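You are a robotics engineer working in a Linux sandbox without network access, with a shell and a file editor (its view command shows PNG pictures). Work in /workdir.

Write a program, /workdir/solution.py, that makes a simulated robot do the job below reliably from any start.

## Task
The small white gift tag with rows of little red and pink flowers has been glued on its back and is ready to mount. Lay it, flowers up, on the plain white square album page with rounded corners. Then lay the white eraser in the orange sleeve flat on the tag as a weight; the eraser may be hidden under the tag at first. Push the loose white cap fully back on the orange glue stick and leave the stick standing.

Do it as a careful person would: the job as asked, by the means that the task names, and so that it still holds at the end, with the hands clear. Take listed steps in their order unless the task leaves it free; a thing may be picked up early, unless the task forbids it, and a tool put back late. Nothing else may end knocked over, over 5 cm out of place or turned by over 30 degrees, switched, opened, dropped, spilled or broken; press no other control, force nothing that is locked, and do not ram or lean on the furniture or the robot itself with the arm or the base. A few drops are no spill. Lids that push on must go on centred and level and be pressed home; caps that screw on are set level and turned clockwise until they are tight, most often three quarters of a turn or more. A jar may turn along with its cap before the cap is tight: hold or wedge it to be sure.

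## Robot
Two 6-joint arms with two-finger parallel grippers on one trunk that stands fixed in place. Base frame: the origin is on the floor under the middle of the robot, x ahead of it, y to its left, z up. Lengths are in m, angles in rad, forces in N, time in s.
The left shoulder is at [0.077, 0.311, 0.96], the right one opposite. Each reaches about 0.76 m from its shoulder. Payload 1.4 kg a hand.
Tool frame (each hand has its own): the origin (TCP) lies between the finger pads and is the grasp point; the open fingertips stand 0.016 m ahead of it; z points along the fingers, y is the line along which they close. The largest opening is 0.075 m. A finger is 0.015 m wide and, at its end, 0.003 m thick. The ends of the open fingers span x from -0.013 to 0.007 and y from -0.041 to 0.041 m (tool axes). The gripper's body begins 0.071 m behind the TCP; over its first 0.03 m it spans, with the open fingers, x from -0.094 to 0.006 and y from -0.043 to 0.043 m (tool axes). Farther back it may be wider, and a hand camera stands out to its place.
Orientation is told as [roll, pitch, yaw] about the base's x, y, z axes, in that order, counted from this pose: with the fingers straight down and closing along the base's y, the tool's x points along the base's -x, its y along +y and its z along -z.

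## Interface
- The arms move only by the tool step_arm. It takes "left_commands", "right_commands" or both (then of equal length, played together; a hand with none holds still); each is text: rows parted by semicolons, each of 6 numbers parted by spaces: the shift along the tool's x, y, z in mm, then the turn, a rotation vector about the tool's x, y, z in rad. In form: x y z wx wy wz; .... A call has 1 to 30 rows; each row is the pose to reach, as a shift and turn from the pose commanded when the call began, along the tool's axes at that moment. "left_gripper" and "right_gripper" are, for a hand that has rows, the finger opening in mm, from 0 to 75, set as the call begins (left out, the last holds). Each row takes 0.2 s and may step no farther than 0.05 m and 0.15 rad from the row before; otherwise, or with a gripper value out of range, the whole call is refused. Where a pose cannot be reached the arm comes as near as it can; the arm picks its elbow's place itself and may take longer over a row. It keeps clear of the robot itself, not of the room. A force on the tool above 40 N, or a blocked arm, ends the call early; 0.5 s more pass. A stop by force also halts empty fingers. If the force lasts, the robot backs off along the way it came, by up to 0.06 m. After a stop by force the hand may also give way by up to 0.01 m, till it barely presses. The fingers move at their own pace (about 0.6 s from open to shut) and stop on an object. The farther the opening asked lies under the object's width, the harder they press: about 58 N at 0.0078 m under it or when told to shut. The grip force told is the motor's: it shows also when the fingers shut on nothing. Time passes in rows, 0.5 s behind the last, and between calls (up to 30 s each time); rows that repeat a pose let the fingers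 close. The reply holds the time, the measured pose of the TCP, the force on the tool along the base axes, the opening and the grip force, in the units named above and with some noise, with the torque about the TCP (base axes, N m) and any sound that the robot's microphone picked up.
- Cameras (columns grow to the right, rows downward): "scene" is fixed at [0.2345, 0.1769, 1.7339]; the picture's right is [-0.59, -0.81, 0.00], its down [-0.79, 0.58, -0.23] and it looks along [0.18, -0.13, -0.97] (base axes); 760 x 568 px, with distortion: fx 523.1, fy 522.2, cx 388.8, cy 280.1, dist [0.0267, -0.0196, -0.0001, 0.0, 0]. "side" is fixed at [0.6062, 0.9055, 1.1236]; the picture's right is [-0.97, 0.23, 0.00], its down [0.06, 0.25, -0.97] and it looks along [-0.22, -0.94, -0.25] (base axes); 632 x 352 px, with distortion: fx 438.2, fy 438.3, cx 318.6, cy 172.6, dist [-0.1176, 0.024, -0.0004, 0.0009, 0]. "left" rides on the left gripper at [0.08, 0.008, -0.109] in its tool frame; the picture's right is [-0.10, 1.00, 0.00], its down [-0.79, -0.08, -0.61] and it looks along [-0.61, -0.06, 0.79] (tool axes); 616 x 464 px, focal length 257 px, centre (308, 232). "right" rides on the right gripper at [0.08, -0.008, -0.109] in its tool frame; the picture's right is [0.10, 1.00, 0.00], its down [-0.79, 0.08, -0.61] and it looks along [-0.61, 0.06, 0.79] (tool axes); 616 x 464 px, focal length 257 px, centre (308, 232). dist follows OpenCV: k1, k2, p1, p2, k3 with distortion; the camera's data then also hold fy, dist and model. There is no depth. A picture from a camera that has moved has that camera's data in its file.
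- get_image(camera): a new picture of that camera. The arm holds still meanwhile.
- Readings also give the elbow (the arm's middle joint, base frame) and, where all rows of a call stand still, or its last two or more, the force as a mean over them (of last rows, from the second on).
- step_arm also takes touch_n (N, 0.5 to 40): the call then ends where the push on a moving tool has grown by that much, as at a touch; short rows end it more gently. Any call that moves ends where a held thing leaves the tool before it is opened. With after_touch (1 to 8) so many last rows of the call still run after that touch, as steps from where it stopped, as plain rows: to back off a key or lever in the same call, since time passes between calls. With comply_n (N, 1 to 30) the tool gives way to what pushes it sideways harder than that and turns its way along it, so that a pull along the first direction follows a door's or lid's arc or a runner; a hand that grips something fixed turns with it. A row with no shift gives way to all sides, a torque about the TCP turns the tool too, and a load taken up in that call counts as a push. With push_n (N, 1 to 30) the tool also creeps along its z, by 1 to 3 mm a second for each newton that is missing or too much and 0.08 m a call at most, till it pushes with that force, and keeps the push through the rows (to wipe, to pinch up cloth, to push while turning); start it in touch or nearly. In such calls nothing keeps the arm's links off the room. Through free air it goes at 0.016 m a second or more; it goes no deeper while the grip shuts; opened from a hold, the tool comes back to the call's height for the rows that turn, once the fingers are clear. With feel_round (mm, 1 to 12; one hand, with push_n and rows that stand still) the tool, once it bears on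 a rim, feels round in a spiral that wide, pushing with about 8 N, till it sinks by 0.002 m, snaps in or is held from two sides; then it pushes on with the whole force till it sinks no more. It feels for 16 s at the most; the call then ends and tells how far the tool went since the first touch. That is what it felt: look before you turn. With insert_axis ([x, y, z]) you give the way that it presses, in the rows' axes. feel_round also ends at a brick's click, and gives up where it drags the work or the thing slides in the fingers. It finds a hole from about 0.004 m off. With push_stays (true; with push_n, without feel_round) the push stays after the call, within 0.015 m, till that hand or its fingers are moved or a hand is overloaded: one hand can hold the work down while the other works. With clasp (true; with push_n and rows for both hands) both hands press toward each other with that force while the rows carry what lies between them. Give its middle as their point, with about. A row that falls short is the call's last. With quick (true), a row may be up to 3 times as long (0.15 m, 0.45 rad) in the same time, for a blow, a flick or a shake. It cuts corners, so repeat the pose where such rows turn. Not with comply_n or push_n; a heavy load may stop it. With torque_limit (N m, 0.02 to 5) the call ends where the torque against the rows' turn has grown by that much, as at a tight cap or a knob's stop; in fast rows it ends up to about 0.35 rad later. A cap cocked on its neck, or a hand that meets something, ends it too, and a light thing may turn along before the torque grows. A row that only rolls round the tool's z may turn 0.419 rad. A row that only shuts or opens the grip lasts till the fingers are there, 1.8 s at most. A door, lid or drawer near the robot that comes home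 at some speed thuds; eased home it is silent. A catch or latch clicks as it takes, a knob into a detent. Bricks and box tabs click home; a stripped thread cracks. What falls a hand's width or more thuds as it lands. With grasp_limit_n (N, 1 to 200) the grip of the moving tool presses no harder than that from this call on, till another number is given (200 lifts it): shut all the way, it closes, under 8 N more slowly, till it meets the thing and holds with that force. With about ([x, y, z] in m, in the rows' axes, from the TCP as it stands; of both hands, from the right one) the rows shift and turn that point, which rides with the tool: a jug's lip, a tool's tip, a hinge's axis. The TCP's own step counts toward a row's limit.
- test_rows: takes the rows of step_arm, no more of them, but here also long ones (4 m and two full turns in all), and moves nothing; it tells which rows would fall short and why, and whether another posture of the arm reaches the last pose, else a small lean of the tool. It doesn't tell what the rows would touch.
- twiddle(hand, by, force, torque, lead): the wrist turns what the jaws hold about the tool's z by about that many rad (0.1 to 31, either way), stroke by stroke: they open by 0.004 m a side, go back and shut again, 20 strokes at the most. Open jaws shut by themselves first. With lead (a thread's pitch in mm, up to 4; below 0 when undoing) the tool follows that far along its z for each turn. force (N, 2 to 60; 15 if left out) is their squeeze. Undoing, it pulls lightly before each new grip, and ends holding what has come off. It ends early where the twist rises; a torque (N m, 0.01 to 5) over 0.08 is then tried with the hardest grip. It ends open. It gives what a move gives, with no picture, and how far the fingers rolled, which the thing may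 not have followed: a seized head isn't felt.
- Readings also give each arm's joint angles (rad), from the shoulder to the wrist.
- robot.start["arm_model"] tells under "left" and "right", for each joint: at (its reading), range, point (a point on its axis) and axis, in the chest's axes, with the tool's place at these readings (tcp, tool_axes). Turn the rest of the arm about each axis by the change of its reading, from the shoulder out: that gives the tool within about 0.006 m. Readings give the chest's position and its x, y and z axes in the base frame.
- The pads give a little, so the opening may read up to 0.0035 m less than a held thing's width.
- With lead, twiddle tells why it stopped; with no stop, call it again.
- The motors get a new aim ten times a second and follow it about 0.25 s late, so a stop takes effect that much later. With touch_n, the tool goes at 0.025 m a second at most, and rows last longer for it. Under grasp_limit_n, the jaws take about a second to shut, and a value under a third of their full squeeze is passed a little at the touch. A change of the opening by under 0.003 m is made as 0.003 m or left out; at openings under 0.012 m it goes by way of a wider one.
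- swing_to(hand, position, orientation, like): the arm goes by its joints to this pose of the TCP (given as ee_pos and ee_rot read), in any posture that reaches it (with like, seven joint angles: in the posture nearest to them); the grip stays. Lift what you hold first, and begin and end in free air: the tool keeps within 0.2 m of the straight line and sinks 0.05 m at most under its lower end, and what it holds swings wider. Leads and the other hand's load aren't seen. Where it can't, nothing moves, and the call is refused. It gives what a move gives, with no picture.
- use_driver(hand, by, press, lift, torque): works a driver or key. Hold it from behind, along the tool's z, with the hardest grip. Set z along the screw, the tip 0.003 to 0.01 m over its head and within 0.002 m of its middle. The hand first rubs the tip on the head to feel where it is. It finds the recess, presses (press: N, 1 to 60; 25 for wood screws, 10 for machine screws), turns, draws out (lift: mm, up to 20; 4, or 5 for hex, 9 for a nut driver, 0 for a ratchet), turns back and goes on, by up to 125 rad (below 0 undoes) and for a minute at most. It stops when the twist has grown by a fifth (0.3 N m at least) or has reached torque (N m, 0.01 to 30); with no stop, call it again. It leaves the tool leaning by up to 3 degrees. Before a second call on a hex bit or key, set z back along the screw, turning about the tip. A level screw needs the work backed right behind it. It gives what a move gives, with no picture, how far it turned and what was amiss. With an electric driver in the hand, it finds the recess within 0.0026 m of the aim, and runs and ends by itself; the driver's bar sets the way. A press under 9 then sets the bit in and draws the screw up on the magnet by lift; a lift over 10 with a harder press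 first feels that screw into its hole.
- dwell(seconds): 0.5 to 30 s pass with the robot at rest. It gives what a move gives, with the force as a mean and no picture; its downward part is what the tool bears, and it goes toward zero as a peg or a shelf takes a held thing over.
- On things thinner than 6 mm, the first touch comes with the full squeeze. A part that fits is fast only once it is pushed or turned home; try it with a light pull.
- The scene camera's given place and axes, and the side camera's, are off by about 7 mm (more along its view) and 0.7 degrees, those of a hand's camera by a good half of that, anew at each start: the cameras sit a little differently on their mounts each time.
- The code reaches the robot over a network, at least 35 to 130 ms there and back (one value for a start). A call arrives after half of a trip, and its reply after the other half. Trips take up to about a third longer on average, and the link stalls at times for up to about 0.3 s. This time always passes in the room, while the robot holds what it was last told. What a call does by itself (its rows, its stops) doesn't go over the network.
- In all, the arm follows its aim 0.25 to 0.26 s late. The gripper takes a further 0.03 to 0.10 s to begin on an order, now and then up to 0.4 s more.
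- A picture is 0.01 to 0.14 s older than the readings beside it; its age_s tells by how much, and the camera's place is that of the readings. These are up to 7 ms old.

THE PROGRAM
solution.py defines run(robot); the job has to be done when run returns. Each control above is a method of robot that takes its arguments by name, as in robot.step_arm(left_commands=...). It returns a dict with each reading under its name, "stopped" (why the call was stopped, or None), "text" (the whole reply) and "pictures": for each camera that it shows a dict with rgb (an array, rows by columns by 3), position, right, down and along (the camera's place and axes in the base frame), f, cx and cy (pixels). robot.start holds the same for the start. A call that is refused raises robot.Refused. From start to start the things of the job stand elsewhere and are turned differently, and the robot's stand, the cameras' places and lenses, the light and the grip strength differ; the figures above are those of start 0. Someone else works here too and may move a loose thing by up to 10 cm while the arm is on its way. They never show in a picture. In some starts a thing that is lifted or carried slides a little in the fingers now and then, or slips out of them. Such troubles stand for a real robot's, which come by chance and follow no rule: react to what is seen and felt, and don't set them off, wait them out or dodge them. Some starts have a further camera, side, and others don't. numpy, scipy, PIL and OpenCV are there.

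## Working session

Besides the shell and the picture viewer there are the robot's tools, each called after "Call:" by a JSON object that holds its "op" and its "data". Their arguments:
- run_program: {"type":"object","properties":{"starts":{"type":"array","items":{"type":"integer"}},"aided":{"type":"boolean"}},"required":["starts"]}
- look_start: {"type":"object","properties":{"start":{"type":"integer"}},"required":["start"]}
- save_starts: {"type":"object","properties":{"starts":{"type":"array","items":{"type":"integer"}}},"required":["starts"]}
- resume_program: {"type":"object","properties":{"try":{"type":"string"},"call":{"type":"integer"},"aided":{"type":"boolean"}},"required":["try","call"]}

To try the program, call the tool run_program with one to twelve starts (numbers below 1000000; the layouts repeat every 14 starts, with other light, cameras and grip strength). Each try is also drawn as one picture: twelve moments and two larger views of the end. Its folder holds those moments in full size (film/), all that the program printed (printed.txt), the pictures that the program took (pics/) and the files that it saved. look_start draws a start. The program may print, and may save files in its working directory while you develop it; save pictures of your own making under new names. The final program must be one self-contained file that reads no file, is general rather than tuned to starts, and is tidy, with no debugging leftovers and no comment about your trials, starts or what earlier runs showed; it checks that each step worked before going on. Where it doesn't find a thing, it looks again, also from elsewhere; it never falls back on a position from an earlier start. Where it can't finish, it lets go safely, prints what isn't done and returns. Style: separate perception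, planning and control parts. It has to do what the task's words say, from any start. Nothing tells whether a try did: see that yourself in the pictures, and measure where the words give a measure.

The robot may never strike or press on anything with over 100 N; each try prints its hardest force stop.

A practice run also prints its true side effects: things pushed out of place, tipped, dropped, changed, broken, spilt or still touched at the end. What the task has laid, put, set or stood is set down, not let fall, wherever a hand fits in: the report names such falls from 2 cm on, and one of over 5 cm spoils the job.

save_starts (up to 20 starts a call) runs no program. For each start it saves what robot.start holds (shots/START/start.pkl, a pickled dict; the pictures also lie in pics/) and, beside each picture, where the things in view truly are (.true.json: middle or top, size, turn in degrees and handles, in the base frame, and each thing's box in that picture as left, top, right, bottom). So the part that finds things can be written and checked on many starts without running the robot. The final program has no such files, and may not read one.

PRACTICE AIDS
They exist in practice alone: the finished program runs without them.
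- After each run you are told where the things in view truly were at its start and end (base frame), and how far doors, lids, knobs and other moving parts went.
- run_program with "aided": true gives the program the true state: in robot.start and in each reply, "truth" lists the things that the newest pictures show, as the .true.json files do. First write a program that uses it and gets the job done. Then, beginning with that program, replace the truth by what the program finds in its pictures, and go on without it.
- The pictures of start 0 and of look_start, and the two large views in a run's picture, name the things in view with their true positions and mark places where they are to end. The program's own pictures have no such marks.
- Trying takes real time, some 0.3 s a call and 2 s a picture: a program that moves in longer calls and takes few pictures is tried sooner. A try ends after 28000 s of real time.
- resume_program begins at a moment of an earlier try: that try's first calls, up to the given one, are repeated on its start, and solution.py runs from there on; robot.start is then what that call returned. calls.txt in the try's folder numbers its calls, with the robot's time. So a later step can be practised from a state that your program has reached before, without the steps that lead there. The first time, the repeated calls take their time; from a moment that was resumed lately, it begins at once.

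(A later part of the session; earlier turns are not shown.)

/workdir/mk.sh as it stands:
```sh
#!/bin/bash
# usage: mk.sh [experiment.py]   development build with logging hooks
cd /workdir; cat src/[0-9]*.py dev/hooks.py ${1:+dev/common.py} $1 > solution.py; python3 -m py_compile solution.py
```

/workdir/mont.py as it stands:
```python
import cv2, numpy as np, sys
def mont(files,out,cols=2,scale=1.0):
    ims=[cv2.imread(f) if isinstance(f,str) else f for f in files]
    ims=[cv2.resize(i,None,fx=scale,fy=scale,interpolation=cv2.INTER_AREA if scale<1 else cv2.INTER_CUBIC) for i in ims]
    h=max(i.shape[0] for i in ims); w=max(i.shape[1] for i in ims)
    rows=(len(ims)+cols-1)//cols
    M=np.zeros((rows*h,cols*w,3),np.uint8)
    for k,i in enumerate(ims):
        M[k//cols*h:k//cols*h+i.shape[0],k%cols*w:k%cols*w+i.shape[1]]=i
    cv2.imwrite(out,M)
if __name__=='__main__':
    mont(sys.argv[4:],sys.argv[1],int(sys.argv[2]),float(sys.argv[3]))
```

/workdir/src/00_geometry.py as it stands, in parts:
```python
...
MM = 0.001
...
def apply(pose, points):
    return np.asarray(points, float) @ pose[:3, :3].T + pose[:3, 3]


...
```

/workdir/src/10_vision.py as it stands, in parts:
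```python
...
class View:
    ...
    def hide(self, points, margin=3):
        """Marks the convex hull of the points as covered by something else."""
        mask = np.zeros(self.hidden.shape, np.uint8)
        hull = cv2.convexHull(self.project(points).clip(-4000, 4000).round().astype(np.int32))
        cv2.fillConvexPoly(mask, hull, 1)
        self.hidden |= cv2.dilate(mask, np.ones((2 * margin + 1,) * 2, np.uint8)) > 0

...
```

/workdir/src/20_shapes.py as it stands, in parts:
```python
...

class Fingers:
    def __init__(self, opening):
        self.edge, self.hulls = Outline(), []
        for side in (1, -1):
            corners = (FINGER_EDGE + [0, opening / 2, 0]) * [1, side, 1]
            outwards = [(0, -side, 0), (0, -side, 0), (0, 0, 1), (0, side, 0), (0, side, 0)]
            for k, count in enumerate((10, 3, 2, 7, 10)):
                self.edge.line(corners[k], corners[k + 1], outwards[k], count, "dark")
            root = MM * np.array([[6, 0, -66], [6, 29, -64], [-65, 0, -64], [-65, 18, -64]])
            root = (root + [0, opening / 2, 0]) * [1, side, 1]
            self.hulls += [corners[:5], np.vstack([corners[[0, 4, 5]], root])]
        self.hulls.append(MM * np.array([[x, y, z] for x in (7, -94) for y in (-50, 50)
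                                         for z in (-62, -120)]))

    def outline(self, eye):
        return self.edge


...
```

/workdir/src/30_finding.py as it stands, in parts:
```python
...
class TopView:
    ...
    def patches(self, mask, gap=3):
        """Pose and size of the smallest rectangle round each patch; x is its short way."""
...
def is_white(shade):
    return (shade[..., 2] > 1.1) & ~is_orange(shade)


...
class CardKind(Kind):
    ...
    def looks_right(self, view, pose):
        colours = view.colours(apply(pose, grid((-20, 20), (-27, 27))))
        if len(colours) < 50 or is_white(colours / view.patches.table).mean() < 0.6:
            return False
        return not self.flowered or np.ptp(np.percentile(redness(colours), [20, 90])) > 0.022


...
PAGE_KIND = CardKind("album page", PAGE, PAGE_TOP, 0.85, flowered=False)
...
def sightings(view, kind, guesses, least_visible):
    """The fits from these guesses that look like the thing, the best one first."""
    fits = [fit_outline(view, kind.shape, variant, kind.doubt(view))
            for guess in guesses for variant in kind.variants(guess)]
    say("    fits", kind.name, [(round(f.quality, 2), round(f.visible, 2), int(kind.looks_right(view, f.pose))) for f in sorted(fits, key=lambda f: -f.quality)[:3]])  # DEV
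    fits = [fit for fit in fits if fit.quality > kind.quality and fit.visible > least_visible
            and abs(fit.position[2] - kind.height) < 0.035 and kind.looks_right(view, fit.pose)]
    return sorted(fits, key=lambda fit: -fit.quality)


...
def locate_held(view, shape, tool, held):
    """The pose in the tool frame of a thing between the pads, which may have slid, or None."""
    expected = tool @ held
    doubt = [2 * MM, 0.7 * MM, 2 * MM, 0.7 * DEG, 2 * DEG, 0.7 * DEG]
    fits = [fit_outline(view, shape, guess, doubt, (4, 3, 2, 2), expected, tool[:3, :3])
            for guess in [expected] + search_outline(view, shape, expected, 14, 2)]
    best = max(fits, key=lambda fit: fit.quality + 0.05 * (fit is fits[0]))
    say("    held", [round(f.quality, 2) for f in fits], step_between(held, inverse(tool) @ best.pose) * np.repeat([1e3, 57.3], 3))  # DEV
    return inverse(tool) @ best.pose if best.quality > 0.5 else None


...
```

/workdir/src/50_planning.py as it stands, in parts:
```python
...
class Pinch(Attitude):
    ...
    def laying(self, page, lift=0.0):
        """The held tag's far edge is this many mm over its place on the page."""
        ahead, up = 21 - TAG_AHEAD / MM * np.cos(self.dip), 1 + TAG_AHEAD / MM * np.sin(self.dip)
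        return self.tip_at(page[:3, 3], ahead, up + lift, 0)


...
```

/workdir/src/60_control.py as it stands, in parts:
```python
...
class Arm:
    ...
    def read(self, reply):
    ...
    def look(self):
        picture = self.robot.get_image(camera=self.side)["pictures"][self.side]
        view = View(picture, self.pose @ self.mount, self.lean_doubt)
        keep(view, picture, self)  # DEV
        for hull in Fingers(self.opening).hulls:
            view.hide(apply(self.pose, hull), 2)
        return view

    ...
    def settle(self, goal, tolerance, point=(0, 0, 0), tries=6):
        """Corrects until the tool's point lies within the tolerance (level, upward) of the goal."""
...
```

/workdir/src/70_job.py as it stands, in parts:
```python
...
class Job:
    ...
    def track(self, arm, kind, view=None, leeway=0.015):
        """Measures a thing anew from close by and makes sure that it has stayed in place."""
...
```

```bash
cd /workdir && cat src/60_control* src/70_job*
```

```text
# ======================================================================================
# Control
# ======================================================================================

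JOINT_STIFFNESS = np.array([80.0, 80.0, 80.0, 10.0, 10.0, 10.0])    # N m per rad


class Arm:
    """One arm with its gripper and camera. It leads each joint by that joint's friction."""

    def __init__(self, robot, side):
        self.robot, self.side = robot, side
        self.kinematics = Kinematics(robot.start, side)
        self.lean, self.rise, self.lean_doubt = np.eye(3), 0.0, 4 * DEG
        self.read(robot.start)
        self.aim, self.parked = self.reading, False
        self.mount = fit_mount(robot.start["pictures"][side], side, self.opening)

    def read(self, reply):
        def reading(name):
            return np.array(reply[f"{self.side}_{name}"], float)

        rotation = Rotation.from_euler("xyz", reading("ee_rot")).as_matrix() @ FINGERS_DOWN
        self.reading = make_pose(reading("ee_pos"), rotation)
        near = reading("joint angles")[self.kinematics.moving]
        self.joints = self.kinematics.solve(self.reading, near)[0]
        self.opening, self.force = float(reading("width")), reading("force")
        self.heard, self.parked = str(reply.get("heard", "")), False
        record(self, reply)  # DEV
        if reply["stopped"]:
            self.aim = self.reading
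            raise Trouble(f"the {self.side} arm was stopped ({reply['stopped']})")

    @property
    def pose(self):
        """The tool's pose: its reading, corrected by what the camera has shown."""
        return make_pose(self.reading[:3, 3] + self.rise * UP, self.lean @ self.reading[:3, :3])

    def as_read(self, pose):
        return make_pose(pose[:3, 3] - self.rise * UP, self.lean.T @ pose[:3, :3])

    def level_by(self, seen, height, tilt_too):
        """Corrects the readings by a thing known to stand upright at this height; gives its pose."""
        relative = inverse(self.pose) @ seen
        if tilt_too:
            self.lean, self.lean_doubt = turn(np.cross(seen[:3, 2], UP)) @ self.lean, 1.5 * DEG
        self.rise += height - (self.pose @ relative)[2, 3]
        return self.pose @ relative

    def look(self):
        picture = self.robot.get_image(camera=self.side)["pictures"][self.side]
        view = View(picture, self.pose @ self.mount, self.lean_doubt)
        keep(view, picture, self)  # DEV
        for hull in Fingers(self.opening).hulls:
            view.hide(apply(self.pose, hull), 2)
        return view

    def friction(self):
        """How far each joint trails its aim; the shoulder's share grows with its load."""
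        wrist = self.kinematics.chain(self.joints)[1][3]
        reach = level_distance(wrist, self.kinematics.base)
        return np.array([2.5, 4 + 27 * reach, 6.0, 4.0, 4.5, 4.5]) * 1e-3

    def play(self, poses, opening=None, **options):
        """Commands these poses, one to a row."""
        path, last = [], self.aim
        for pose in poses:
            step = step_between(last, pose)
            parts = int(max(np.linalg.norm(step[:3]) / 0.045, np.linalg.norm(step[3:]) / 0.14)) + 1
            path += between(last, pose, parts)
            last = pose
        if opening is not None:
            options[f"{self.side}_gripper"] = float(np.clip(opening / MM, 0, 75))
        for first in range(0, len(path), 30):
            rows = [step_between(np.eye(4), inverse(self.aim) @ pose) for pose in path[first:first + 30]]
            text = "; ".join("%.3f %.3f %.3f %.6f %.6f %.6f" % (*row[:3] / MM, *row[3:]) for row in rows)
            reply = self.robot.step_arm(**{f"{self.side}_commands": text}, **options)
            self.aim = path[first + len(rows) - 1]
            self.read(reply)

    def follow(self, poses, hold=0, **options):
        """Leads the tool through these poses."""
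        friction, joints, aims = self.friction(), self.joints, []
        lead = np.zeros(6)
        for pose in poses:
            following = self.kinematics.solve(self.as_read(pose), joints)[0]
            lead = np.clip(lead + (following - joints) / 0.002 * friction, -friction, friction)
            joints = following
            aims.append(self.kinematics.forward(joints + lead))
        self.play(aims + aims[-1:] * hold, **options)

    def move(self, *goals, pace=0.012, **options):
        """Goes straight from goal to goal, by pace metres a row."""
        path = [self.pose]
        for goal in goals:
            step = step_between(path[-1], goal)
            rows = int(max(np.linalg.norm(step[:3]) / pace, np.linalg.norm(step[3:]) / 0.08)) + 1
            path += between(path[-1], goal, rows)
        self.follow(path[1:], **options)

    def settle(self, goal, tolerance, point=(0, 0, 0), tries=6):
        """Corrects until the tool's point lies within the tolerance (level, upward) of the goal."""
        for _ in range(tries):
            miss = apply(goal, point) - apply(self.pose, point)
            if np.hypot(*miss[:2]) <= tolerance[0] and abs(miss[2]) <= tolerance[1]:
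                return
            self.move(goal, pace=0.005)
        if np.linalg.norm(apply(goal, point) - apply(self.pose, point)) > 6 * MM:
            raise Trouble(f"the {self.side} hand does not get to its place")

    def press(self, pose, point, force):
        """Pushes straight down through the tool's point by leading the soft joints beyond the pose."""
        joints = self.kinematics.solve(self.as_read(pose), self.joints)[0]
        torques = self.kinematics.jacobian(joints, point)[1][:3].T @ (-force * UP)
        goal = joints + torques / JOINT_STIFFNESS + self.friction() * [0, 0.8, 0.4, 0, 0, 0]
        start = self.kinematics.solve(self.aim, self.joints)[0]
        self.play([self.kinematics.forward(start + (goal - start) * share)
                   for share in (0.25, 0.5, 0.75, 1, 1)])

    def grip(self, opening, rows=2, **options):
        self.play([self.aim] * rows, opening, **options)

    def swing(self, pose):
        """Goes through free air by the joints; afterwards the commanded pose is known exactly."""
        joints = self.kinematics.posture(self.as_read(pose))[0]
        goal = self.kinematics.forward(joints)
        like = np.zeros(len(self.kinematics.moving))
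        like[self.kinematics.moving] = joints
        angles = Rotation.from_matrix(goal[:3, :3] @ FINGERS_DOWN).as_euler("xyz")
        reply = self.robot.swing_to(hand=self.side, position=goal[:3, 3].tolist(),
                                    orientation=angles.tolist(), like=like.tolist())
        self.aim = goal
        self.read(reply)

    def climb(self):
        """Rises to the safe height, drawing back where the arm's reach asks for it."""
        if self.pose[2, 3] < SAFE_HEIGHT - 0.02:
            self.move(self.aloft(self.pose))

    def aloft(self, pose):
        raised = shifted(pose, max(0, SAFE_HEIGHT - pose[2, 3]) * UP)
        inward = unit((self.kinematics.base - pose[:3, 3]) * [1, 1, 0])
        options = [shifted(raised, back * inward) for back in (0, 0.02, 0.04, 0.07)]
        return next((option for option in options if self.kinematics.posture(option)[1] > 0), raised)

    def travel(self, pose):
        """Goes to a pose by way of the safe height."""
        self.climb()
        self.swing(self.aloft(pose))
        self.move(pose, hold=1)

    def park(self):
        """Takes the hand out of the other arm's and the scene camera's way."""
        if not self.parked:
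            self.climb()
            self.swing(make_pose([0.27, 0.47 if self.side == "left" else -0.47, 1.0], FINGERS_DOWN))
            self.parked = True

# ======================================================================================
# The job
# ======================================================================================

class Job:
    """The steps of the job. Each one looks, acts and checks, and raises Trouble to be tried again."""

    def __init__(self, robot):
        self.robot = robot
        self.left, self.right = Arm(robot, "left"), Arm(robot, "right")
        self.places = {}         # where each kind of thing was seen last
        self.laid_tag = None     # the tag's pose on the page, in the page's frame
        self.tag_held = False
        self.held = {}           # for an arm that holds the eraser or the cap, its pose in the tool frame

    # ---- Looking --------------------------------------------------------------------

    def overview(self):
        picture = self.robot.get_image(camera="scene")["pictures"]["scene"]
        keep(View(picture), picture)  # DEV
        return View(picture)

    def survey(self, *kinds):
        """Notes where the scene camera shows these things."""
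        view = self.overview()
        for kind in kinds:
            sighting = locate(view, kind)
            if sighting:
                self.places[kind] = kind.grounded(view, sighting.pose)
        return view

    def likely_places(self, arm, kind):
        """Places to look for a thing, from the likeliest to a sweep over the arm's side."""
        if kind in self.places:
            yield self.places.pop(kind)
        if not (self.tag_held or arm in self.held):
            arm.park()
        view = self.survey(kind)
        if kind in self.places:
            yield self.places.pop(kind)
        yield from sorted(kind.hints(view), key=lambda hint: level_distance(hint[:3, 3], arm.kinematics.base))[:3]
        for reach, angle in product((0.40, 0.54), (0, 25, -20, 45)):
            toward_middle = heading(-np.sign(arm.kinematics.base[1]) * angle * DEG)
            yield flat_pose(arm.kinematics.base * [1, 1, 0] + reach * toward_middle + kind.height * UP)

    def note(self, arm, kind, sighting):
        self.places[kind] = arm.level_by(sighting.pose, kind.height, kind.levels)
        return self.places[kind]

    def seek(self, arm, kind):
        """Finds a thing with the hand's camera from above and gives its pose."""
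        for place in self.likely_places(arm, kind):
            for _ in range(2):
                arm.travel(self.planner(arm).looking(place))
                sighting = locate(arm.look(), kind, place)
                if not sighting:
                    break
                aimed_at, place = place, self.note(arm, kind, sighting)
                if level_distance(aimed_at[:3, 3], place[:3, 3]) < 0.06:
                    return place
        raise Trouble(f"the {kind.name} is not to be seen")

    def track(self, arm, kind, view=None, leeway=0.015):
        """Measures a thing anew from close by and makes sure that it has stayed in place."""
        expected, view = self.places[kind], view or arm.look()
        sighting = locate_near(view, kind, expected, 25) or locate(view, kind)
        if not sighting:
            del self.places[kind]
            raise Trouble(f"the {kind.name} is no longer in its place")
        pose = self.note(arm, kind, sighting)
        say("  track", kind.name, step_between(expected, pose) * np.repeat([1e3, 57.3], 3))  # DEV
        if level_distance(pose[:3, 3], expected[:3, 3]) > leeway:
            raise Trouble(f"the {kind.name} has moved")
        return pose

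    def planner(self, arm):
        standing = [(STICK_KIND, NECK_TOP)] + [(CAP_KIND, CAP_HEIGHT)] * (arm is self.left)
        return Planner(arm.kinematics, [(self.places[kind][:3, 3], height)
                                        for kind, height in standing if kind in self.places])

    # ---- The tag --------------------------------------------------------------------

    def mount_tag(self):
        self.right.park()
        if not self.tag_held:
            self.survey(TAG_KIND, PAGE_KIND, STICK_KIND, CAP_KIND)
            self.take_tag()
        self.lay_tag()
        self.inspect_tag()

    def take_tag(self):
        """Slips one finger under the edge that overhangs the eraser, lifts it and pinches."""
        arm = self.left
        tag = self.seek(arm, TAG_KIND)
        self.places[ERASER_KIND] = flat_pose([*tag[:2, 3], TABLE], yaw_of(tag) + np.pi / 2)
        pinch = self.planner(arm).tag_pick(tag)
        arm.grip(TAG_OPENING, 1)
        arm.travel(pinch.tip_at(tag[:3, 3], -42, 30))
        tag = self.track(arm, TAG_KIND, leeway=0.025)
        pinch = self.planner(arm).tag_pick(tag)
        arm.settle(pinch.tip_at(tag[:3, 3], -36, 4.5), (1.5 * MM, 1.2 * MM))
        tag = self.track(arm, TAG_KIND)
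        arm.settle(pinch.tip_at(tag[:3, 3], -34, 4.5), (1.5 * MM, 1.0 * MM))
        arm.move(pinch.tip_at(tag[:3, 3], -15, 4.5), pace=0.004)
        arm.move(pinch.tip_at(tag[:3, 3], -15, 10), pace=0.003)
        arm.move(shifted(arm.pose, 8 * MM * UP), pace=0.003, hold=2, opening=0, grasp_limit_n=10)
        arm.move(shifted(arm.pose, 25 * MM * UP), pace=0.006, hold=1)
        self.tag_held = card_shows(arm.look(), arm.pose)
        if not self.tag_held:
            raise Trouble("the tag is not between the fingers")
        del self.places[TAG_KIND]

    def lay_tag(self):
        """Sets the tag's far edge on the page, opens, and draws the lower finger out from under it."""
        arm = self.left
        self.survey(PAGE_KIND)
        page = self.places.get(PAGE_KIND)
        page = self.seek(arm, PAGE_KIND) if page is None else page
        pinch = self.planner(arm).tag_lay(page, arm.pose)
        arm.move(shifted(pinch.laying(page, 25), -0.02 * pinch.ahead), hold=1)
        page = self.track(arm, PAGE_KIND, leeway=0.04)
        pinch = self.planner(arm).tag_lay(page, arm.pose)
        arm.move(pinch.laying(page, 9), pace=0.006, hold=1)
        page = self.track(arm, PAGE_KIND)
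        arm.settle(pinch.laying(page), (1.5 * MM, 1.5 * MM), (0, 0, FINGERTIP))
        self.tag_held = False
        arm.grip(8 * MM, 3)
        tip = (apply(arm.pose, [0, 0, FINGERTIP]) - page[:3, 3]) @ pinch.ahead / MM
        arm.move(pinch.tip_at(page[:3, 3], tip - 2, 11), pinch.tip_at(page[:3, 3], tip - 24, 11),
                 pace=0.003, opening=TAG_OPENING)
        arm.move(pinch.tip_at(page[:3, 3], tip - 32, 40))

    def inspect_tag(self):
        """Makes sure that the tag lies flowers up on the page."""
        arm = self.left
        arm.grip(75 * MM, 1)
        page = self.seek(arm, PAGE_KIND)
        tag = locate_flowers(arm.look(), page)
        if tag is None or level_distance(tag[:3, 3], page[:3, 3]) > 0.018:
            raise Trouble("the tag does not lie on the page")
        self.laid_tag = inverse(page) @ tag
        res("tag on page", self.laid_tag[:2, 3] / MM, round(wrapped(yaw_of(self.laid_tag), np.pi / 2) / DEG))  # DEV

    # ---- The eraser -----------------------------------------------------------------

    def weigh_tag(self):
        if self.left not in self.held:
            self.take_eraser()
        self.lay_eraser()
        self.inspect_eraser()

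    def take_eraser(self):
        arm = self.left
        arm.grip(75 * MM, 1)
        eraser = self.seek(arm, ERASER_KIND)
        taking, self.laying = self.planner(arm).eraser_move(eraser, self.places[PAGE_KIND] @ self.laid_tag)
        arm.move(taking.at(eraser[:3, 3], 0, 50), hold=1)
        eraser = self.track(arm, ERASER_KIND)
        taking, self.laying = self.planner(arm).eraser_move(eraser, self.places[PAGE_KIND] @ self.laid_tag)
        tip = (0, 0, FINGERTIP)
        arm.settle(taking.at(eraser[:3, 3], 0, 17, tip), (2 * MM, 3 * MM), tip)
        eraser = self.track(arm, ERASER_KIND)
        arm.settle(taking.at(eraser[:3, 3], 2, 5, tip), (1.5 * MM, 1.2 * MM), tip)
        expected = inverse(arm.pose) @ eraser
        expected[1, 3] = 0
        arm.grip(0, 5, grasp_limit_n=15)
        if abs(arm.opening - ERASER_LENGTH) > 6 * MM:
            arm.grip(75 * MM)
            raise Trouble("the eraser is not between the fingers")
        self.held[arm] = expected
        arm.move(shifted(arm.pose, 20 * MM * UP), pace=0.006, hold=1)
        self.check_held(arm, SLEEVE, arm.look())

    def check_held(self, arm, shape, view):
        """Measures how the thing sits in the hand by now."""
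        if arm.opening < 8 * MM:
            del self.held[arm]
            raise Trouble("the thing has slipped out of the fingers")
        held = locate_held(view, shape, arm.pose, self.held[arm])
        if held is not None:
            self.held[arm] = held

    def lay_eraser(self):
        arm = self.left

        def over(page, up):
            held = self.held[arm]
            eraser = make_pose(apply(page, self.laid_tag[:3, 3]) + up * MM * UP, self.laying.rotation @ held[:3, :3])
            return flat_pose(eraser[:3, 3], yaw_of(eraser)) @ inverse(held)

        def look_again(leeway):
            view = arm.look()
            self.check_held(arm, SLEEVE, view)
            view.hide(apply(arm.pose @ self.held[arm], ERASER_CORNERS))
            return self.track(arm, PAGE_KIND, view, leeway)

        if PAGE_KIND not in self.places:
            self.seek(arm, PAGE_KIND)
        arm.move(over(self.places[PAGE_KIND], 25), hold=1)
        arm.move(over(look_again(0.025), 10), pace=0.005, hold=1)
        page = look_again(0.015)
        arm.settle(over(page, 2), (2 * MM, 1.2 * MM), self.held[arm][:3, 3])
        self.places[WEIGHT_KIND] = arm.pose @ self.held.pop(arm)
        arm.grip(75 * MM, 3)
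        arm.move(shifted(arm.pose, 50 * MM * UP), pace=0.008, hold=1)

    def inspect_eraser(self):
        """Makes sure that the eraser lies flat in the middle of the tag, and the tag on the page."""
        view = self.left.look()
        weight = locate(view, WEIGHT_KIND, self.places[WEIGHT_KIND])
        tag = self.places[PAGE_KIND] @ self.laid_tag
        res("eraser", weight and (weight.position - tag[:3, 3]) / MM)  # DEV
        if not weight or level_distance(weight.position, tag[:3, 3]) > 0.012:
            raise Trouble("the eraser does not lie on the tag")

    # ---- The cap --------------------------------------------------------------------

    def cap_stick(self):
        self.left.park()
        if self.right not in self.held:
            self.take_cap()
        self.start_cap()
        self.press_cap()
        self.inspect_stick()

    def take_cap(self):
        arm = self.right
        arm.grip(CAP_OPENING, 1)
        self.survey(STICK_KIND, CAP_KIND)
        stick = self.seek(arm, STICK_KIND)
        cap = self.seek(arm, CAP_KIND)
        taking, self.capping = self.planner(arm).cap_move(cap, stick)
        arm.move(taking.at(cap[:3, 3], 0, 110), taking.at(cap[:3, 3], 0, 60), hold=1)
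        cap = self.track(arm, CAP_KIND)
        arm.settle(taking.at(cap[:3, 3], -1.5, 28), (1.2 * MM, 2 * MM))
        cap = self.track(arm, CAP_KIND, leeway=0.004)
        arm.grip(0, 6, grasp_limit_n=30)
        if abs(arm.opening - 2 * CAP_RADIUS) > 5 * MM:
            arm.grip(CAP_OPENING)
            raise Trouble("the cap is not between the fingers")
        self.held[arm] = inverse(arm.pose) @ flat_pose(cap[:3, 3], taking.yaw)
        self.held[arm][1, 3] = 0
        self.check_held(arm, CAP, arm.look())
        del self.places[CAP_KIND]

    def cap_over(self, neck, ahead, up, tilt=0):
        """The tool pose with the cap's mouth this many mm from the neck's top, its near edge dipped."""
        mouth = neck + MM * (ahead * self.capping.ahead + up * UP)
        rotation = turn(UP * self.capping.yaw) @ turn([0, -tilt * DEG, 0])
        return make_pose(mouth, rotation) @ inverse(self.held[self.right])

    def look_past_cap(self):
        arm, view = self.right, self.right.look()
        self.check_held(arm, CAP, view)
        view.hide(apply(arm.pose @ self.held[arm], CAP_HULL), 2)
        return view

    def start_cap(self):
        """The cap fits too closely to be aimed on straight: its near edge is hooked over the
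        neck first, which centres the stick, and then it is turned level."""
        arm = self.right

        def neck(kind=None, leeway=0.0):
            if kind:
                self.track(arm, kind, self.look_past_cap(), leeway)
            return apply(self.places[STICK_KIND], NECK_TOP * UP)

        def mouth():
            return self.held[arm][:3, 3]

        if STICK_KIND not in self.places:
            self.seek(arm, STICK_KIND)
        top = self.cap_over(neck(), 0, 32)
        arm.move(shifted(arm.pose, max(0, top[2, 3] - arm.pose[2, 3] - 0.01) * UP), top, hold=1)
        arm.move(self.cap_over(neck(STICK_KIND, 0.02), -3.5, 11, 15), pace=0.005, hold=1)
        arm.settle(self.cap_over(neck(STICK_KIND, 0.01), -3.5, 5, 15), (1 * MM, 1.2 * MM), mouth())
        rim = neck(STICK_KIND, 0.006)
        arm.settle(self.cap_over(rim, -3.5, 4.5, 15), (1 * MM, 1.2 * MM), mouth())
        arm.move(self.cap_over(rim, -2, -0.5, 15), pace=0.002)
        arm.move(self.cap_over(rim, 1, -3, 15), pace=0.002)
        for tilt in (10, 5, 0):
            sunk = (apply(arm.pose, mouth()) - rim)[2] / MM
            arm.move(self.cap_over(rim, 0, max(sunk - 3, -8), tilt), pace=0.002)

    def cap_depth(self):
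        """How far the neck reaches into the held cap; notes where the stick's foot stands."""
        arm = self.right
        cap = arm.pose @ self.held[arm]
        neck = locate_neck(arm.look(), cap, self.places[STICK_KIND][:3, 3])
        if neck is None:
            raise Trouble("the stick is not to be seen under the cap")
        self.places[STICK_KIND] = flat_pose(apply(neck, -NECK_TOP * UP))
        depth = (neck[:3, 3] - cap[:3, 3]) @ neck[:3, 2]
        res("  depth %.1f" % (depth / MM), "tilt", turn(-self.capping.yaw * UP) @ neck[:3, 2] / DEG * [1, 1, 0], arm.heard, true_cap(self.robot))  # DEV
        return depth

    def press_cap(self):
        """Pushes harder step by step, always from right above the stick's foot, till the cap snaps home."""
        arm, mouth = self.right, self.held[self.right][:3, 3]

        def push(force):
            above_foot = np.r_[self.places[STICK_KIND][:2, 3], apply(arm.pose, mouth)[2]]
            arm.press(self.cap_over(above_foot, 0, 0), mouth, force)

        depth, snapped = self.cap_depth(), False
        for force in (2.5, 4, 6, 9, 12, 15, 18):
            if force > 4 and depth < 4 * MM:
                push(0)
                raise Trouble("the cap has not gone over the neck")
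            push(force)
            snapped = "snap" in arm.heard
            depth = self.cap_depth()
            if snapped:
                break
        push(force / 2)
        self.cap_depth()
        push(0.5)
        if not snapped and depth < SEATED_DEPTH - 1 * MM:
            raise Trouble("the cap does not go home")
        self.places[CAPPED_KIND] = self.places.pop(STICK_KIND)
        del self.held[arm]
        arm.grip(CAP_OPENING, 4)
        arm.move(shifted(arm.pose, 50 * MM * UP), pace=0.008, hold=1)

    def inspect_stick(self):
        self.track(self.right, CAPPED_KIND)


def attempt(job, step, arm, tries=5):
    """Runs a step until it has worked. Gives None, or else what stood in its way."""
    for _ in range(tries):
        try:
            return step()
        except (Trouble, job.robot.Refused) as trouble:
            reason = str(trouble)
            res("TROUBLE", reason)  # DEV
        try:
            arm.move(shifted(arm.pose, 0.02 * UP), pace=0.005)
        except (Trouble, job.robot.Refused):
            pass
    return reason


def run(robot):
    job = Job(robot)
    steps = [("the tag is not laid on the page", job.mount_tag, job.left),
             ("the eraser is not laid on the tag", job.weigh_tag, job.left),
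             ("the cap is not on the glue stick", job.cap_stick, job.right)]
    for undone, step, arm in steps:
        reason = attempt(job, step, arm)
        if reason:
            print(f"Not done: {undone}, because {reason}.")
        arm.park()
    job.overview()  # DEV
```

```bash
cd /workdir && cat dev/hooks.py dev/load.py dev/show.py; cat runs/026_start0/dev.txt | cut -c1-260 | head -90; ls runs/026_start0
```

```text
import pickle as _pickle
np.set_printoptions(precision=2, suppress=True, linewidth=170)
_PICS, _MOVES = [], []
def say(*a):
    with open("dev.txt", "a") as f: print(*a, file=f)
def record(arm, reply):
    if hasattr(arm, "aim"):
        _MOVES.append((arm.side, reply["t"], arm.aim, arm.pose, arm.joints, arm.force, arm.opening))
        arm.raw = reply; arm.torque = np.array(reply[arm.side + "_wrist_torque"]); arm.lead = arm.kinematics.solve(arm.aim, arm.joints)[0] - arm.joints
        say("   ", arm.side[0], "t %.1f" % reply["t"], "p", (arm.pose[:3, 3] / MM).round(1), "lag", (step_between(arm.reading, arm.aim)[:3] / MM).round(1),
            "lead", (arm.lead * 1e3).round(0), "F", arm.force, "w %.1f" % (arm.opening / MM), "g", reply[arm.side + "_grip_force"], reply["stopped"] or "", reply.get("heard", ""))
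        extra = [l for l in reply["text"].splitlines() if not l.startswith(("left", "right", "chest", "t:"))]
        if extra: say("    TEXT", extra)
def keep(view, picture, arm=None):
    k = len(_PICS); _PICS.append(1)
    say("    PIC", k, arm.side if arm else "scene")
    with open("pics.pkl", "ab") as f:
        _pickle.dump(dict(picture=picture, pose=view.pose, side=arm and arm.side, tool=arm and arm.pose, joints=arm and arm.joints, opening=arm and arm.opening, mount=arm and arm.mount), f)
def truth(r): return {t["name"]: t for t in r["truth"]}
def peek(robot, cam, names=None):
    r = robot.get_image(camera=cam); keep(View(r["pictures"][cam]), r["pictures"][cam])
    for n, t in truth(r).items():
        if names and n in names: say("    TRUE", n, t["centre"], t.get("size"), t.get("yaw"), t.get("tilt"), t.get("foot_top_z"))
    return truth(r)
def hand_axes(yaw, dip, roll):
    z = np.cos(dip) * heading(yaw) - np.sin(dip) * UP
    return turn(z * roll) @ axes_from(z, heading(yaw + np.pi / 2))
def res(*a):
    say('RES',*a)
    with open('res.txt','a') as f: print(*a,file=f)
def true_cap(robot):
    if "truth" not in robot.start: return ""
    t=truth(robot.get_image(camera='right')); c=t.get('glue stick cap'); st=t.get('glue stick'); return c and (c['centre'][2],c['tilt']),st and st['tilt']
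import glob,pickle,json,os,sys
_src=''.join(open(f).read() for f in sorted(glob.glob('/workdir/src/[0-9]*.py')))
exec(compile(_src,'all','exec'))
np.set_printoptions(precision=2,suppress=True,linewidth=170)
def start(s): return pickle.load(open(f'/workdir/shots/{s}/start.pkl','rb'))
def true_things(s):
    th={}
    for f in glob.glob(f'/workdir/shots/{s}/pics/*.true.json'):
        for t in json.load(open(f))['things']: th[t['name']]=t
    return th
def draw(view,items,scale=3,pad=25,box=None):
    im=cv2.resize(view.rgb.astype('uint8')[...,::-1],None,fx=scale,fy=scale,interpolation=cv2.INTER_CUBIC); allp=[]
    for k,(shape,pose) in enumerate(items):
        o=shape.outline(apply(inverse(pose),view.pose[:3,3])); _,px,n=o.seen(view,pose); allp.append(px)
        for p,ok in zip(px,view.shows(px)): cv2.circle(im,tuple(np.round((p+.5)*scale-.5).astype(int).clip(-9999,9999).tolist()),1,[(0,255,0),(255,255,0),(255,0,255),(0,255,255)][k%4] if ok else (0,0,255),-1)
    if box is None:
        a=np.vstack(allp); box=np.r_[a.min(0)-pad,a.max(0)+pad]
    b=(np.array(box).clip(0,None)*scale).astype(int)
    return im[b[1]:b[3],b[0]:b[2]]
sys.path.insert(0,'/workdir')
from mont import mont
def record(*a): pass
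def keep(*a): pass
def say(*a): pass
def pics(run):
    out=[]
    with open(f'/workdir/runs/{run}/pics.pkl','rb') as f:
        while True:
            try: out.append(pickle.load(f))
            except EOFError: return out
def view_of(p):
    v=View(p['picture'],p['pose'])
    if p['side']:
        for hull in Fingers(p['opening']).hulls: v.hide(apply(p['tool'],hull),2)
    return v
from load import *
run=sys.argv[1]; P=pics(run); ks=[int(a) for a in sys.argv[3:]] or [k for k,p in enumerate(P) if p['side']]
sc=float(sys.argv[2]); ims=[]
for k in ks:
    im=P[k]['picture']['rgb'][...,::-1].copy()
    if P[k]['side']: im=im[70:400,110:510].copy()
    cv2.putText(im,str(k),(5,20),0,.7,(0,255,0),2); ims.append(im)
mont(ims,'v/a.png',max(1,min(len(ims),int(1300/(400*sc)))),sc)
    r t 1.6 p [ 271.7 -472.5  998.9] lag [-1.7  2.5  1.1] lead [ 2. -6.  3.  9. -5. -3.] F [ 0.2 -0.1 -0.4] w 75.1 g 0.2  
    PIC 0 scene
    fits floral tag [(np.float64(0.97), np.float64(1.0), 1), (np.float64(0.7), np.float64(1.0), 1), (np.float64(0.48), np.float64(1.0), 0)]
    fits album page [(np.float64(0.99), np.float64(1.0), 1), (np.float64(0.71), np.float64(1.0), 1), (np.float64(0.51), np.float64(1.0), 1)]
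    fits glue stick [(np.float64(0.64), np.float64(1.0), 1), (np.float64(0.64), np.float64(1.0), 1), (np.float64(0.43), np.float64(1.0), 0)]
    fits cap [(np.float64(0.9), np.float64(1.0), 1), (np.float64(0.9), np.float64(1.0), 1), (np.float64(0.65), np.float64(1.0), 1)]
    l t 3.5 p [557.2 254.5 904.3] lag [-0.8  3.6 -4.3] lead [-7. 10. -2.  4.  1.  6.] F [-9.2  0.  -0.7] w 75.1 g 0.1  
    l t 4.8 p [555.4 257.9 883.3] lag [-0.9  1.7 -7.5] lead [-3. 14.  3. -4.  3.  4.] F [-2.7 -0.1  1.1] w 75.1 g 0.1  
    PIC 1 left
    fits floral tag [(np.float64(0.93), np.float64(1.0), 1), (np.float64(0.93), np.float64(1.0), 1), (np.float64(0.75), np.float64(1.0), 1)]
  plan take the tag score 0.75 [(18, 31)]
    l t 6.3 p [554.4 257.9 876.1] lag [ 0.1  1.7 -5.2] lead [-2. 11.  1. -5.  4.  1.] F [-2.6  0.1  0.5] w 13.7 g 0.0  
    l t 7.4 p [553.2 257.3 897.9] lag [ 2.6  0.5 11.3] lead [ -2. -15. -16.  10.  -1.   2.] F [-0.4 -1.3 -3. ] w 13.7 g 0.1  
    l t 8.9 p [500.1 242.7 896. ] lag [-0.7  1.   4. ] lead [  1. -11.   4.  -1.   8.  -3.] F [ 5.2 -2.4 -3.1] w 13.7 g 0.0  
    l t 11.4 p [498.1 244.1 802.3] lag [ 1.9 -0.6 -0.5] lead [  2.  12.  -8. -12.   8.  -4.] F [-2.5  1.9  2.5] w 13.7 g 0.0  
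    PIC 2 left
    fits floral tag [(np.float64(0.92), np.float64(0.78), 1), (np.float64(0.92), np.float64(0.78), 1), (np.float64(0.92), np.float64(0.76), 1)]
  track floral tag [-7.34 -0.57  0.   -0.    0.   -0.58]
  plan take the tag score 0.75 [(17, 31)]
    l t 13.4 p [495.9 246.1 776.7] lag [-1.5  1.2 -4.1] lead [-2.  8.  0.  2. -4.  4.] F [-1.8  1.1  0.8] w 13.7 g 0.0  
    l t 14.3 p [497.3 244.9 777.8] lag [ 3.6 -0.8  6.2] lead [ -2. -12.  -3.  -6.  -1.  -0.] F [-0.5  0.3 -3. ] w 13.7 g 0.1  
    PIC 3 left
    fits floral tag [(np.float64(0.95), np.float64(0.78), 1), (np.float64(0.95), np.float64(0.78), 1), (np.float64(0.67), np.float64(0.79), 1)]
  track floral tag [ 0.89 -0.08  0.    0.    0.   -0.06]
    l t 15.3 p [500.2 245.4 778.3] lag [ 3.1 -0.1  2.6] lead [-5. -6. -6.  5. -7. -1.] F [-0.6 -0.5 -0.7] w 13.7 g 0.0  
    l t 17.0 p [518.7 251.1 778.3] lag [-0.1  1.1 -4.1] lead [-2. 10. -8. 12. -0. -3.] F [-3.7  1.2  3.2] w 13.7 g 0.0  
    l t 18.0 p [518.  250.8 781.8] lag [-0.3  1.4  5.3] lead [ -1. -18.   7.   6.   6.   0.] F [ 2.3 -0.5 -3.6] w 13.7 g 0.0  
    l t 19.7 p [520.2 251.1 796.5] lag [-2.8 -0.  -3.7] lead [ -1.  -3.   6.  17. -12.   7.] F [ 1.3 -0.2 -0.2] w 0.0 g 51.3  
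    l t 21.5 p [519.7 251.  821. ] lag [-0.4  0.5  3.3] lead [ -1. -12.   5.   3.   0.   1.] F [ 4.  -1.1 -5.6] w 0.0 g 51.3  
    PIC 4 left
    ridge 2.18
    PIC 5 scene
    fits album page [(np.float64(0.99), np.float64(1.0), 1), (np.float64(0.71), np.float64(1.0), 1), (np.float64(0.38), np.float64(1.0), 1)]
  plan lay the tag score 0.86 [(366, 31)]
    l t 27.5 p [458.2 -12.7 815. ] lag [-1.8 -0.4 -3.4] lead [ 5. 11. -2. -1.  8. -0.] F [ 1.  -0.6 -0.3] w 0.0 g 51.3  
    PIC 6 left
    fits album page [(np.float64(0.98), np.float64(0.96), 1), (np.float64(0.72), np.float64(0.96), 1), (np.float64(0.58), np.float64(0.91), 1)]
  track album page [-14.36  -1.87  -0.    -0.     0.     2.15]
  plan lay the tag score 0.85 [(368, 31)]
    l t 29.2 p [462.9 -14.1 798.5] lag [ 0.2  1.3 -5.2] lead [-3. 12. -3. -2. -2.  4.] F [0.  0.2 0.5] w 0.0 g 51.8  
    PIC 7 left
    fits album page [(np.float64(0.98), np.float64(0.76), 0), (np.float64(0.98), np.float64(0.76), 0), (np.float64(0.86), np.float64(0.86), 0)]
    fits album page [(np.float64(0.98), np.float64(0.76), 0), (np.float64(0.86), np.float64(0.86), 0)]
RES TROUBLE the album page is no longer in its place
    l t 31.1 p [462.  -15.1 816.9] lag [ 1.7 -0.1  8.2] lead [ -3. -20.   1.   6.  -1.   1.] F [ 1.3 -0.5 -2.5] w 0.0 g 51.2  
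    PIC 8 scene
    fits album page [(np.float64(0.73), np.float64(1.0), 1), (np.float64(0.7), np.float64(1.0), 1), (np.float64(0.38), np.float64(1.0), 1)]
    PIC 9 scene
    fits album page [(np.float64(0.75), np.float64(1.0), 1), (np.float64(0.72), np.float64(1.0), 1), (np.float64(0.38), np.float64(1.0), 1)]
    l t 33.5 p [462.7 -14.1 899.5] lag [ 0.3 -2.4  9.1] lead [  3. -16.  -5.   1.   2.   3.] F [ 0.9 -0.7 -2.6] w 0.0 g 51.6  
    l t 34.9 p [508.   -7.9 893.8] lag [-1.4 -2.7  6.2] lead [  5.  -5. -14.  13.  -3.   4.] F [ 6.4 -4.7  0.9] w 0.0 g 51.7  
    l t 36.0 p [506.4 -10.1 886.2] lag [-0.7 -2.7  6. ] lead [  3. -18.  15. -14.  -6.   3.] F [ 6.3 -2.6  0.9] w 0.0 g 52.0  
    PIC 10 left
    fits album page [(np.float64(0.99), np.float64(0.92), 1), (np.float64(0.99), np.float64(0.92), 1), (np.float64(0.75), np.float64(0.99), 1)]
  plan lay the tag score 0.85 [(368, 31)]
    l t 40.3 p [449.7 -18.2 812.3] lag [-2.1  1.4 -4.9] lead [ 4. 13.  4. -7. 11. -8.] F [ 0.6 -0.9  2.1] w 0.0 g 51.5  
    PIC 11 left
    fits album page [(np.float64(0.78), np.float64(0.9), 1), (np.float64(0.78), np.float64(0.9), 1), (np.float64(0.78), np.float64(0.9), 1)]
    fits album page [(np.float64(0.78), np.float64(0.9), 1), (np.float64(0.74), np.float64(0.9), 1)]
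RES TROUBLE the album page is no longer in its place
    l t 42.1 p [450.2 -17.8 830.7] lag [ 1.1 -2.8  9.9] lead [  2. -20.  -2.   1.   1.   2.] F [ 0.4  0.8 -2.7] w 0.0 g 51.8  
    PIC 12 scene
    fits album page [(np.float64(0.75), np.float64(1.0), 1), (np.float64(0.72), np.float64(1.0), 1), (np.float64(0.38), np.float64(1.0), 1)]
    PIC 13 scene
    fits album page [(np.float64(0.76), np.float64(1.0), 1), (np.float64(0.73), np.float64(1.0), 1), (np.float64(0.38), np.float64(1.0), 1)]
    l t 44.4 p [450.5 -16.2 899. ] lag [ 0.6 -3.   9.5] lead [  3. -13. -14.  10.   3.   4.] F [ 0.6  0.5 -2.9] w 0.0 g 51.4  
    l t 45.8 p [507.2  -9.3 893. ] lag [-0.4 -3.3  7. ] lead [ 3. -9. -8.  3. -7.  2.] F [-6.4  5.4 -3.3] w 0.0 g 51.3  
    l t 46.9 p [506.4 -11.7 883.7] lag [-0.4 -3.1  8.6] lead [  5. -19.   5.  -6.   0.   7.] F [ 6.  -3.4  0.7] w 0.0 g 51.4  
    PIC 14 left
    fits album page [(np.float64(0.99), np.float64(0.96), 1), (np.float64(0.99), np.float64(0.96), 1), (np.float64(0.74), np.float64(1.0), 1)]
  plan lay the tag score 0.85 [(368, 31)]
    l t 51.2 p [449.  -18.2 812.5] lag [-1.1  1.3 -5.2] lead [ 2. 15. -1. -3.  8. -5.] F [ 0.  -0.9  2.5] w 0.0 g 51.4  
    PIC 15 left
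    fits album page [(np.float64(0.78), np.float64(0.9), 1), (np.float64(0.78), np.float64(0.9), 1), (np.float64(0.78), np.float64(0.9), 1)]
    fits album page [(np.float64(0.78), np.float64(0.9), 1), (np.float64(0.74), np.float64(0.9), 1)]
RES TROUBLE the album page is no longer in its place
    l t 53.0 p [449.2 -17.4 831.9] lag [ 1.4 -3.2  8.9] lead [  1. -16.  -4.  -1.  -0.  -5.] F [ 0.5  0.4 -3.5] w 0.0 g 51.1  
    PIC 16 scene
    fits album page [(np.float64(0.77), np.float64(1.0), 1), (np.float64(0.74), np.float64(1.0), 1), (np.float64(0.38), np.float64(1.0), 1)]
    PIC 17 scene
    fits album page [(np.float64(0.76), np.float64(1.0), 1), (np.float64(0.73), np.float64(1.0), 1), (np.float64(0.38), np.float64(1.0), 1)]
    l t 55.3 p [449.9 -16.  899.7] lag [ 0.2 -2.8  8.7] lead [  3. -13. -11.  10.   1.   4.] F [ 0.8 -0.4 -3.4] w 0.0 g 50.9  
    l t 56.7 p [506.9  -8.6 896.7] lag [-0.3 -3.8  3.3] lead [  3.   6. -22.  11. -11.   2.] F [-3.2  2.9 -2.9] w 0.0 g 50.9  
    l t 58.0 p [506.2 -11.  880. ] lag [-2.3 -2.3 -5.4] lead [ 3.  8.  5. -5. -9.  2.] F [-5.   5.1 -1. ] w 0.0 g 51.6  
    PIC 18 left
    fits album page [(np.float64(0.98), np.float64(0.98), 1), (np.float64(0.98), np.float64(0.98), 1), (np.float64(0.73), np.float64(0.98), 1)]
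  plan lay the tag score 0.85 [(368, 31)]
    l t 62.2 p [450.  -18.9 812.1] lag [-2.4  1.9 -4.8] lead [ 4. 11.  5. -6. 12. -1.] F [ 0.2 -0.6  1.5] w 0.0 g 51.3  
    PIC 19 left
    fits album page [(np.float64(0.8), np.float64(0.9), 1), (np.float64(0.8), np.float64(0.9), 1), (np.float64(0.79), np.float64(0.9), 1)]
calls.txt
dev.txt
film
film.png
pics
pics.pkl
printed.txt
res.txt
solution.py
```

```bash
cd /workdir && cat mont.py; python3 dev/show.py 026_start0 1.05 4 6 7 10 11 15
```

```text
import cv2, numpy as np, sys
def mont(files,out,cols=2,scale=1.0):
    ims=[cv2.imread(f) if isinstance(f,str) else f for f in files]
    ims=[cv2.resize(i,None,fx=scale,fy=scale,interpolation=cv2.INTER_AREA if scale<1 else cv2.INTER_CUBIC) for i in ims]
    h=max(i.shape[0] for i in ims); w=max(i.shape[1] for i in ims)
    rows=(len(ims)+cols-1)//cols
    M=np.zeros((rows*h,cols*w,3),np.uint8)
    for k,i in enumerate(ims):
        M[k//cols*h:k//cols*h+i.shape[0],k%cols*w:k%cols*w+i.shape[1]]=i
    cv2.imwrite(out,M)
if __name__=='__main__':
    mont(sys.argv[4:],sys.argv[1],int(sys.argv[2]),float(sys.argv[3]))
```

View /workdir/v/a.png

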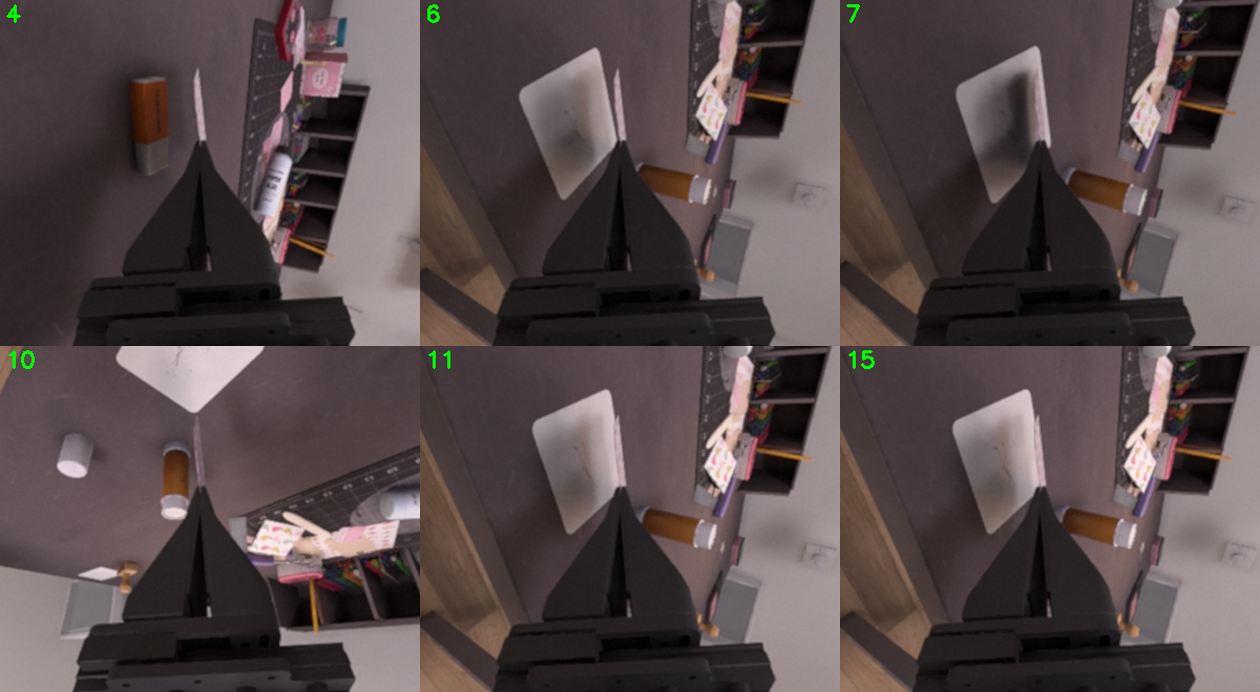

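```bash
cd /workdir && python3 - <<'E'
import re
def sub(f,a,b,n=1):
    s=open(f).read(); assert a in s,(f,a); open(f,'w').write(s.replace(a,b) if n==0 else s.replace(a,b,n))
sub('src/30_finding.py','is_white(colours / view.patches.table).mean() < 0.6','is_white(colours / view.patches.table).mean() < (0.6 if self.flowered else 0.2)')
sub('src/30_finding.py','[(round(f.quality, 2), round(f.visible, 2), int(','[(round(float(f.quality), 2), round(float(f.visible), 2), int(')
sub('src/30_finding.py','[round(f.quality, 2) for f in fits]','[round(float(f.quality), 2) for f in fits]',0)
sub('src/20_shapes.py','''

class Fingers:''','''PINCHED_TAG = MM * np.array(list(product((-42, 42), (-2.5, 2.5), (10, 62))))    # its room, tool axes


class Fingers:''')
sub('src/70_job.py','''        page = self.track(arm, PAGE_KIND, leeway=0.04)''','''        page = self.track(arm, PAGE_KIND, self.look_past_tag(), 0.04)''')
sub('src/70_job.py','''        page = self.track(arm, PAGE_KIND)
        arm.settle(pinch.laying(page)''','''        page = self.track(arm, PAGE_KIND, self.look_past_tag())
        arm.settle(pinch.laying(page)''')
sub('src/70_job.py','''    def lay_tag(self):''','''    def look_past_tag(self):
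        view = self.left.look()
        view.hide(apply(self.left.pose, PINCHED_TAG), 2)
        return view

    def lay_tag(self):''')
sub('src/70_job.py','''            print(f"Not done: {undone}, because {reason}.")
''','''            print(f"Not done: {undone}, because {reason}.")
            return  # DEV
''')
E
./mk.sh
```

```text
(no output)
```

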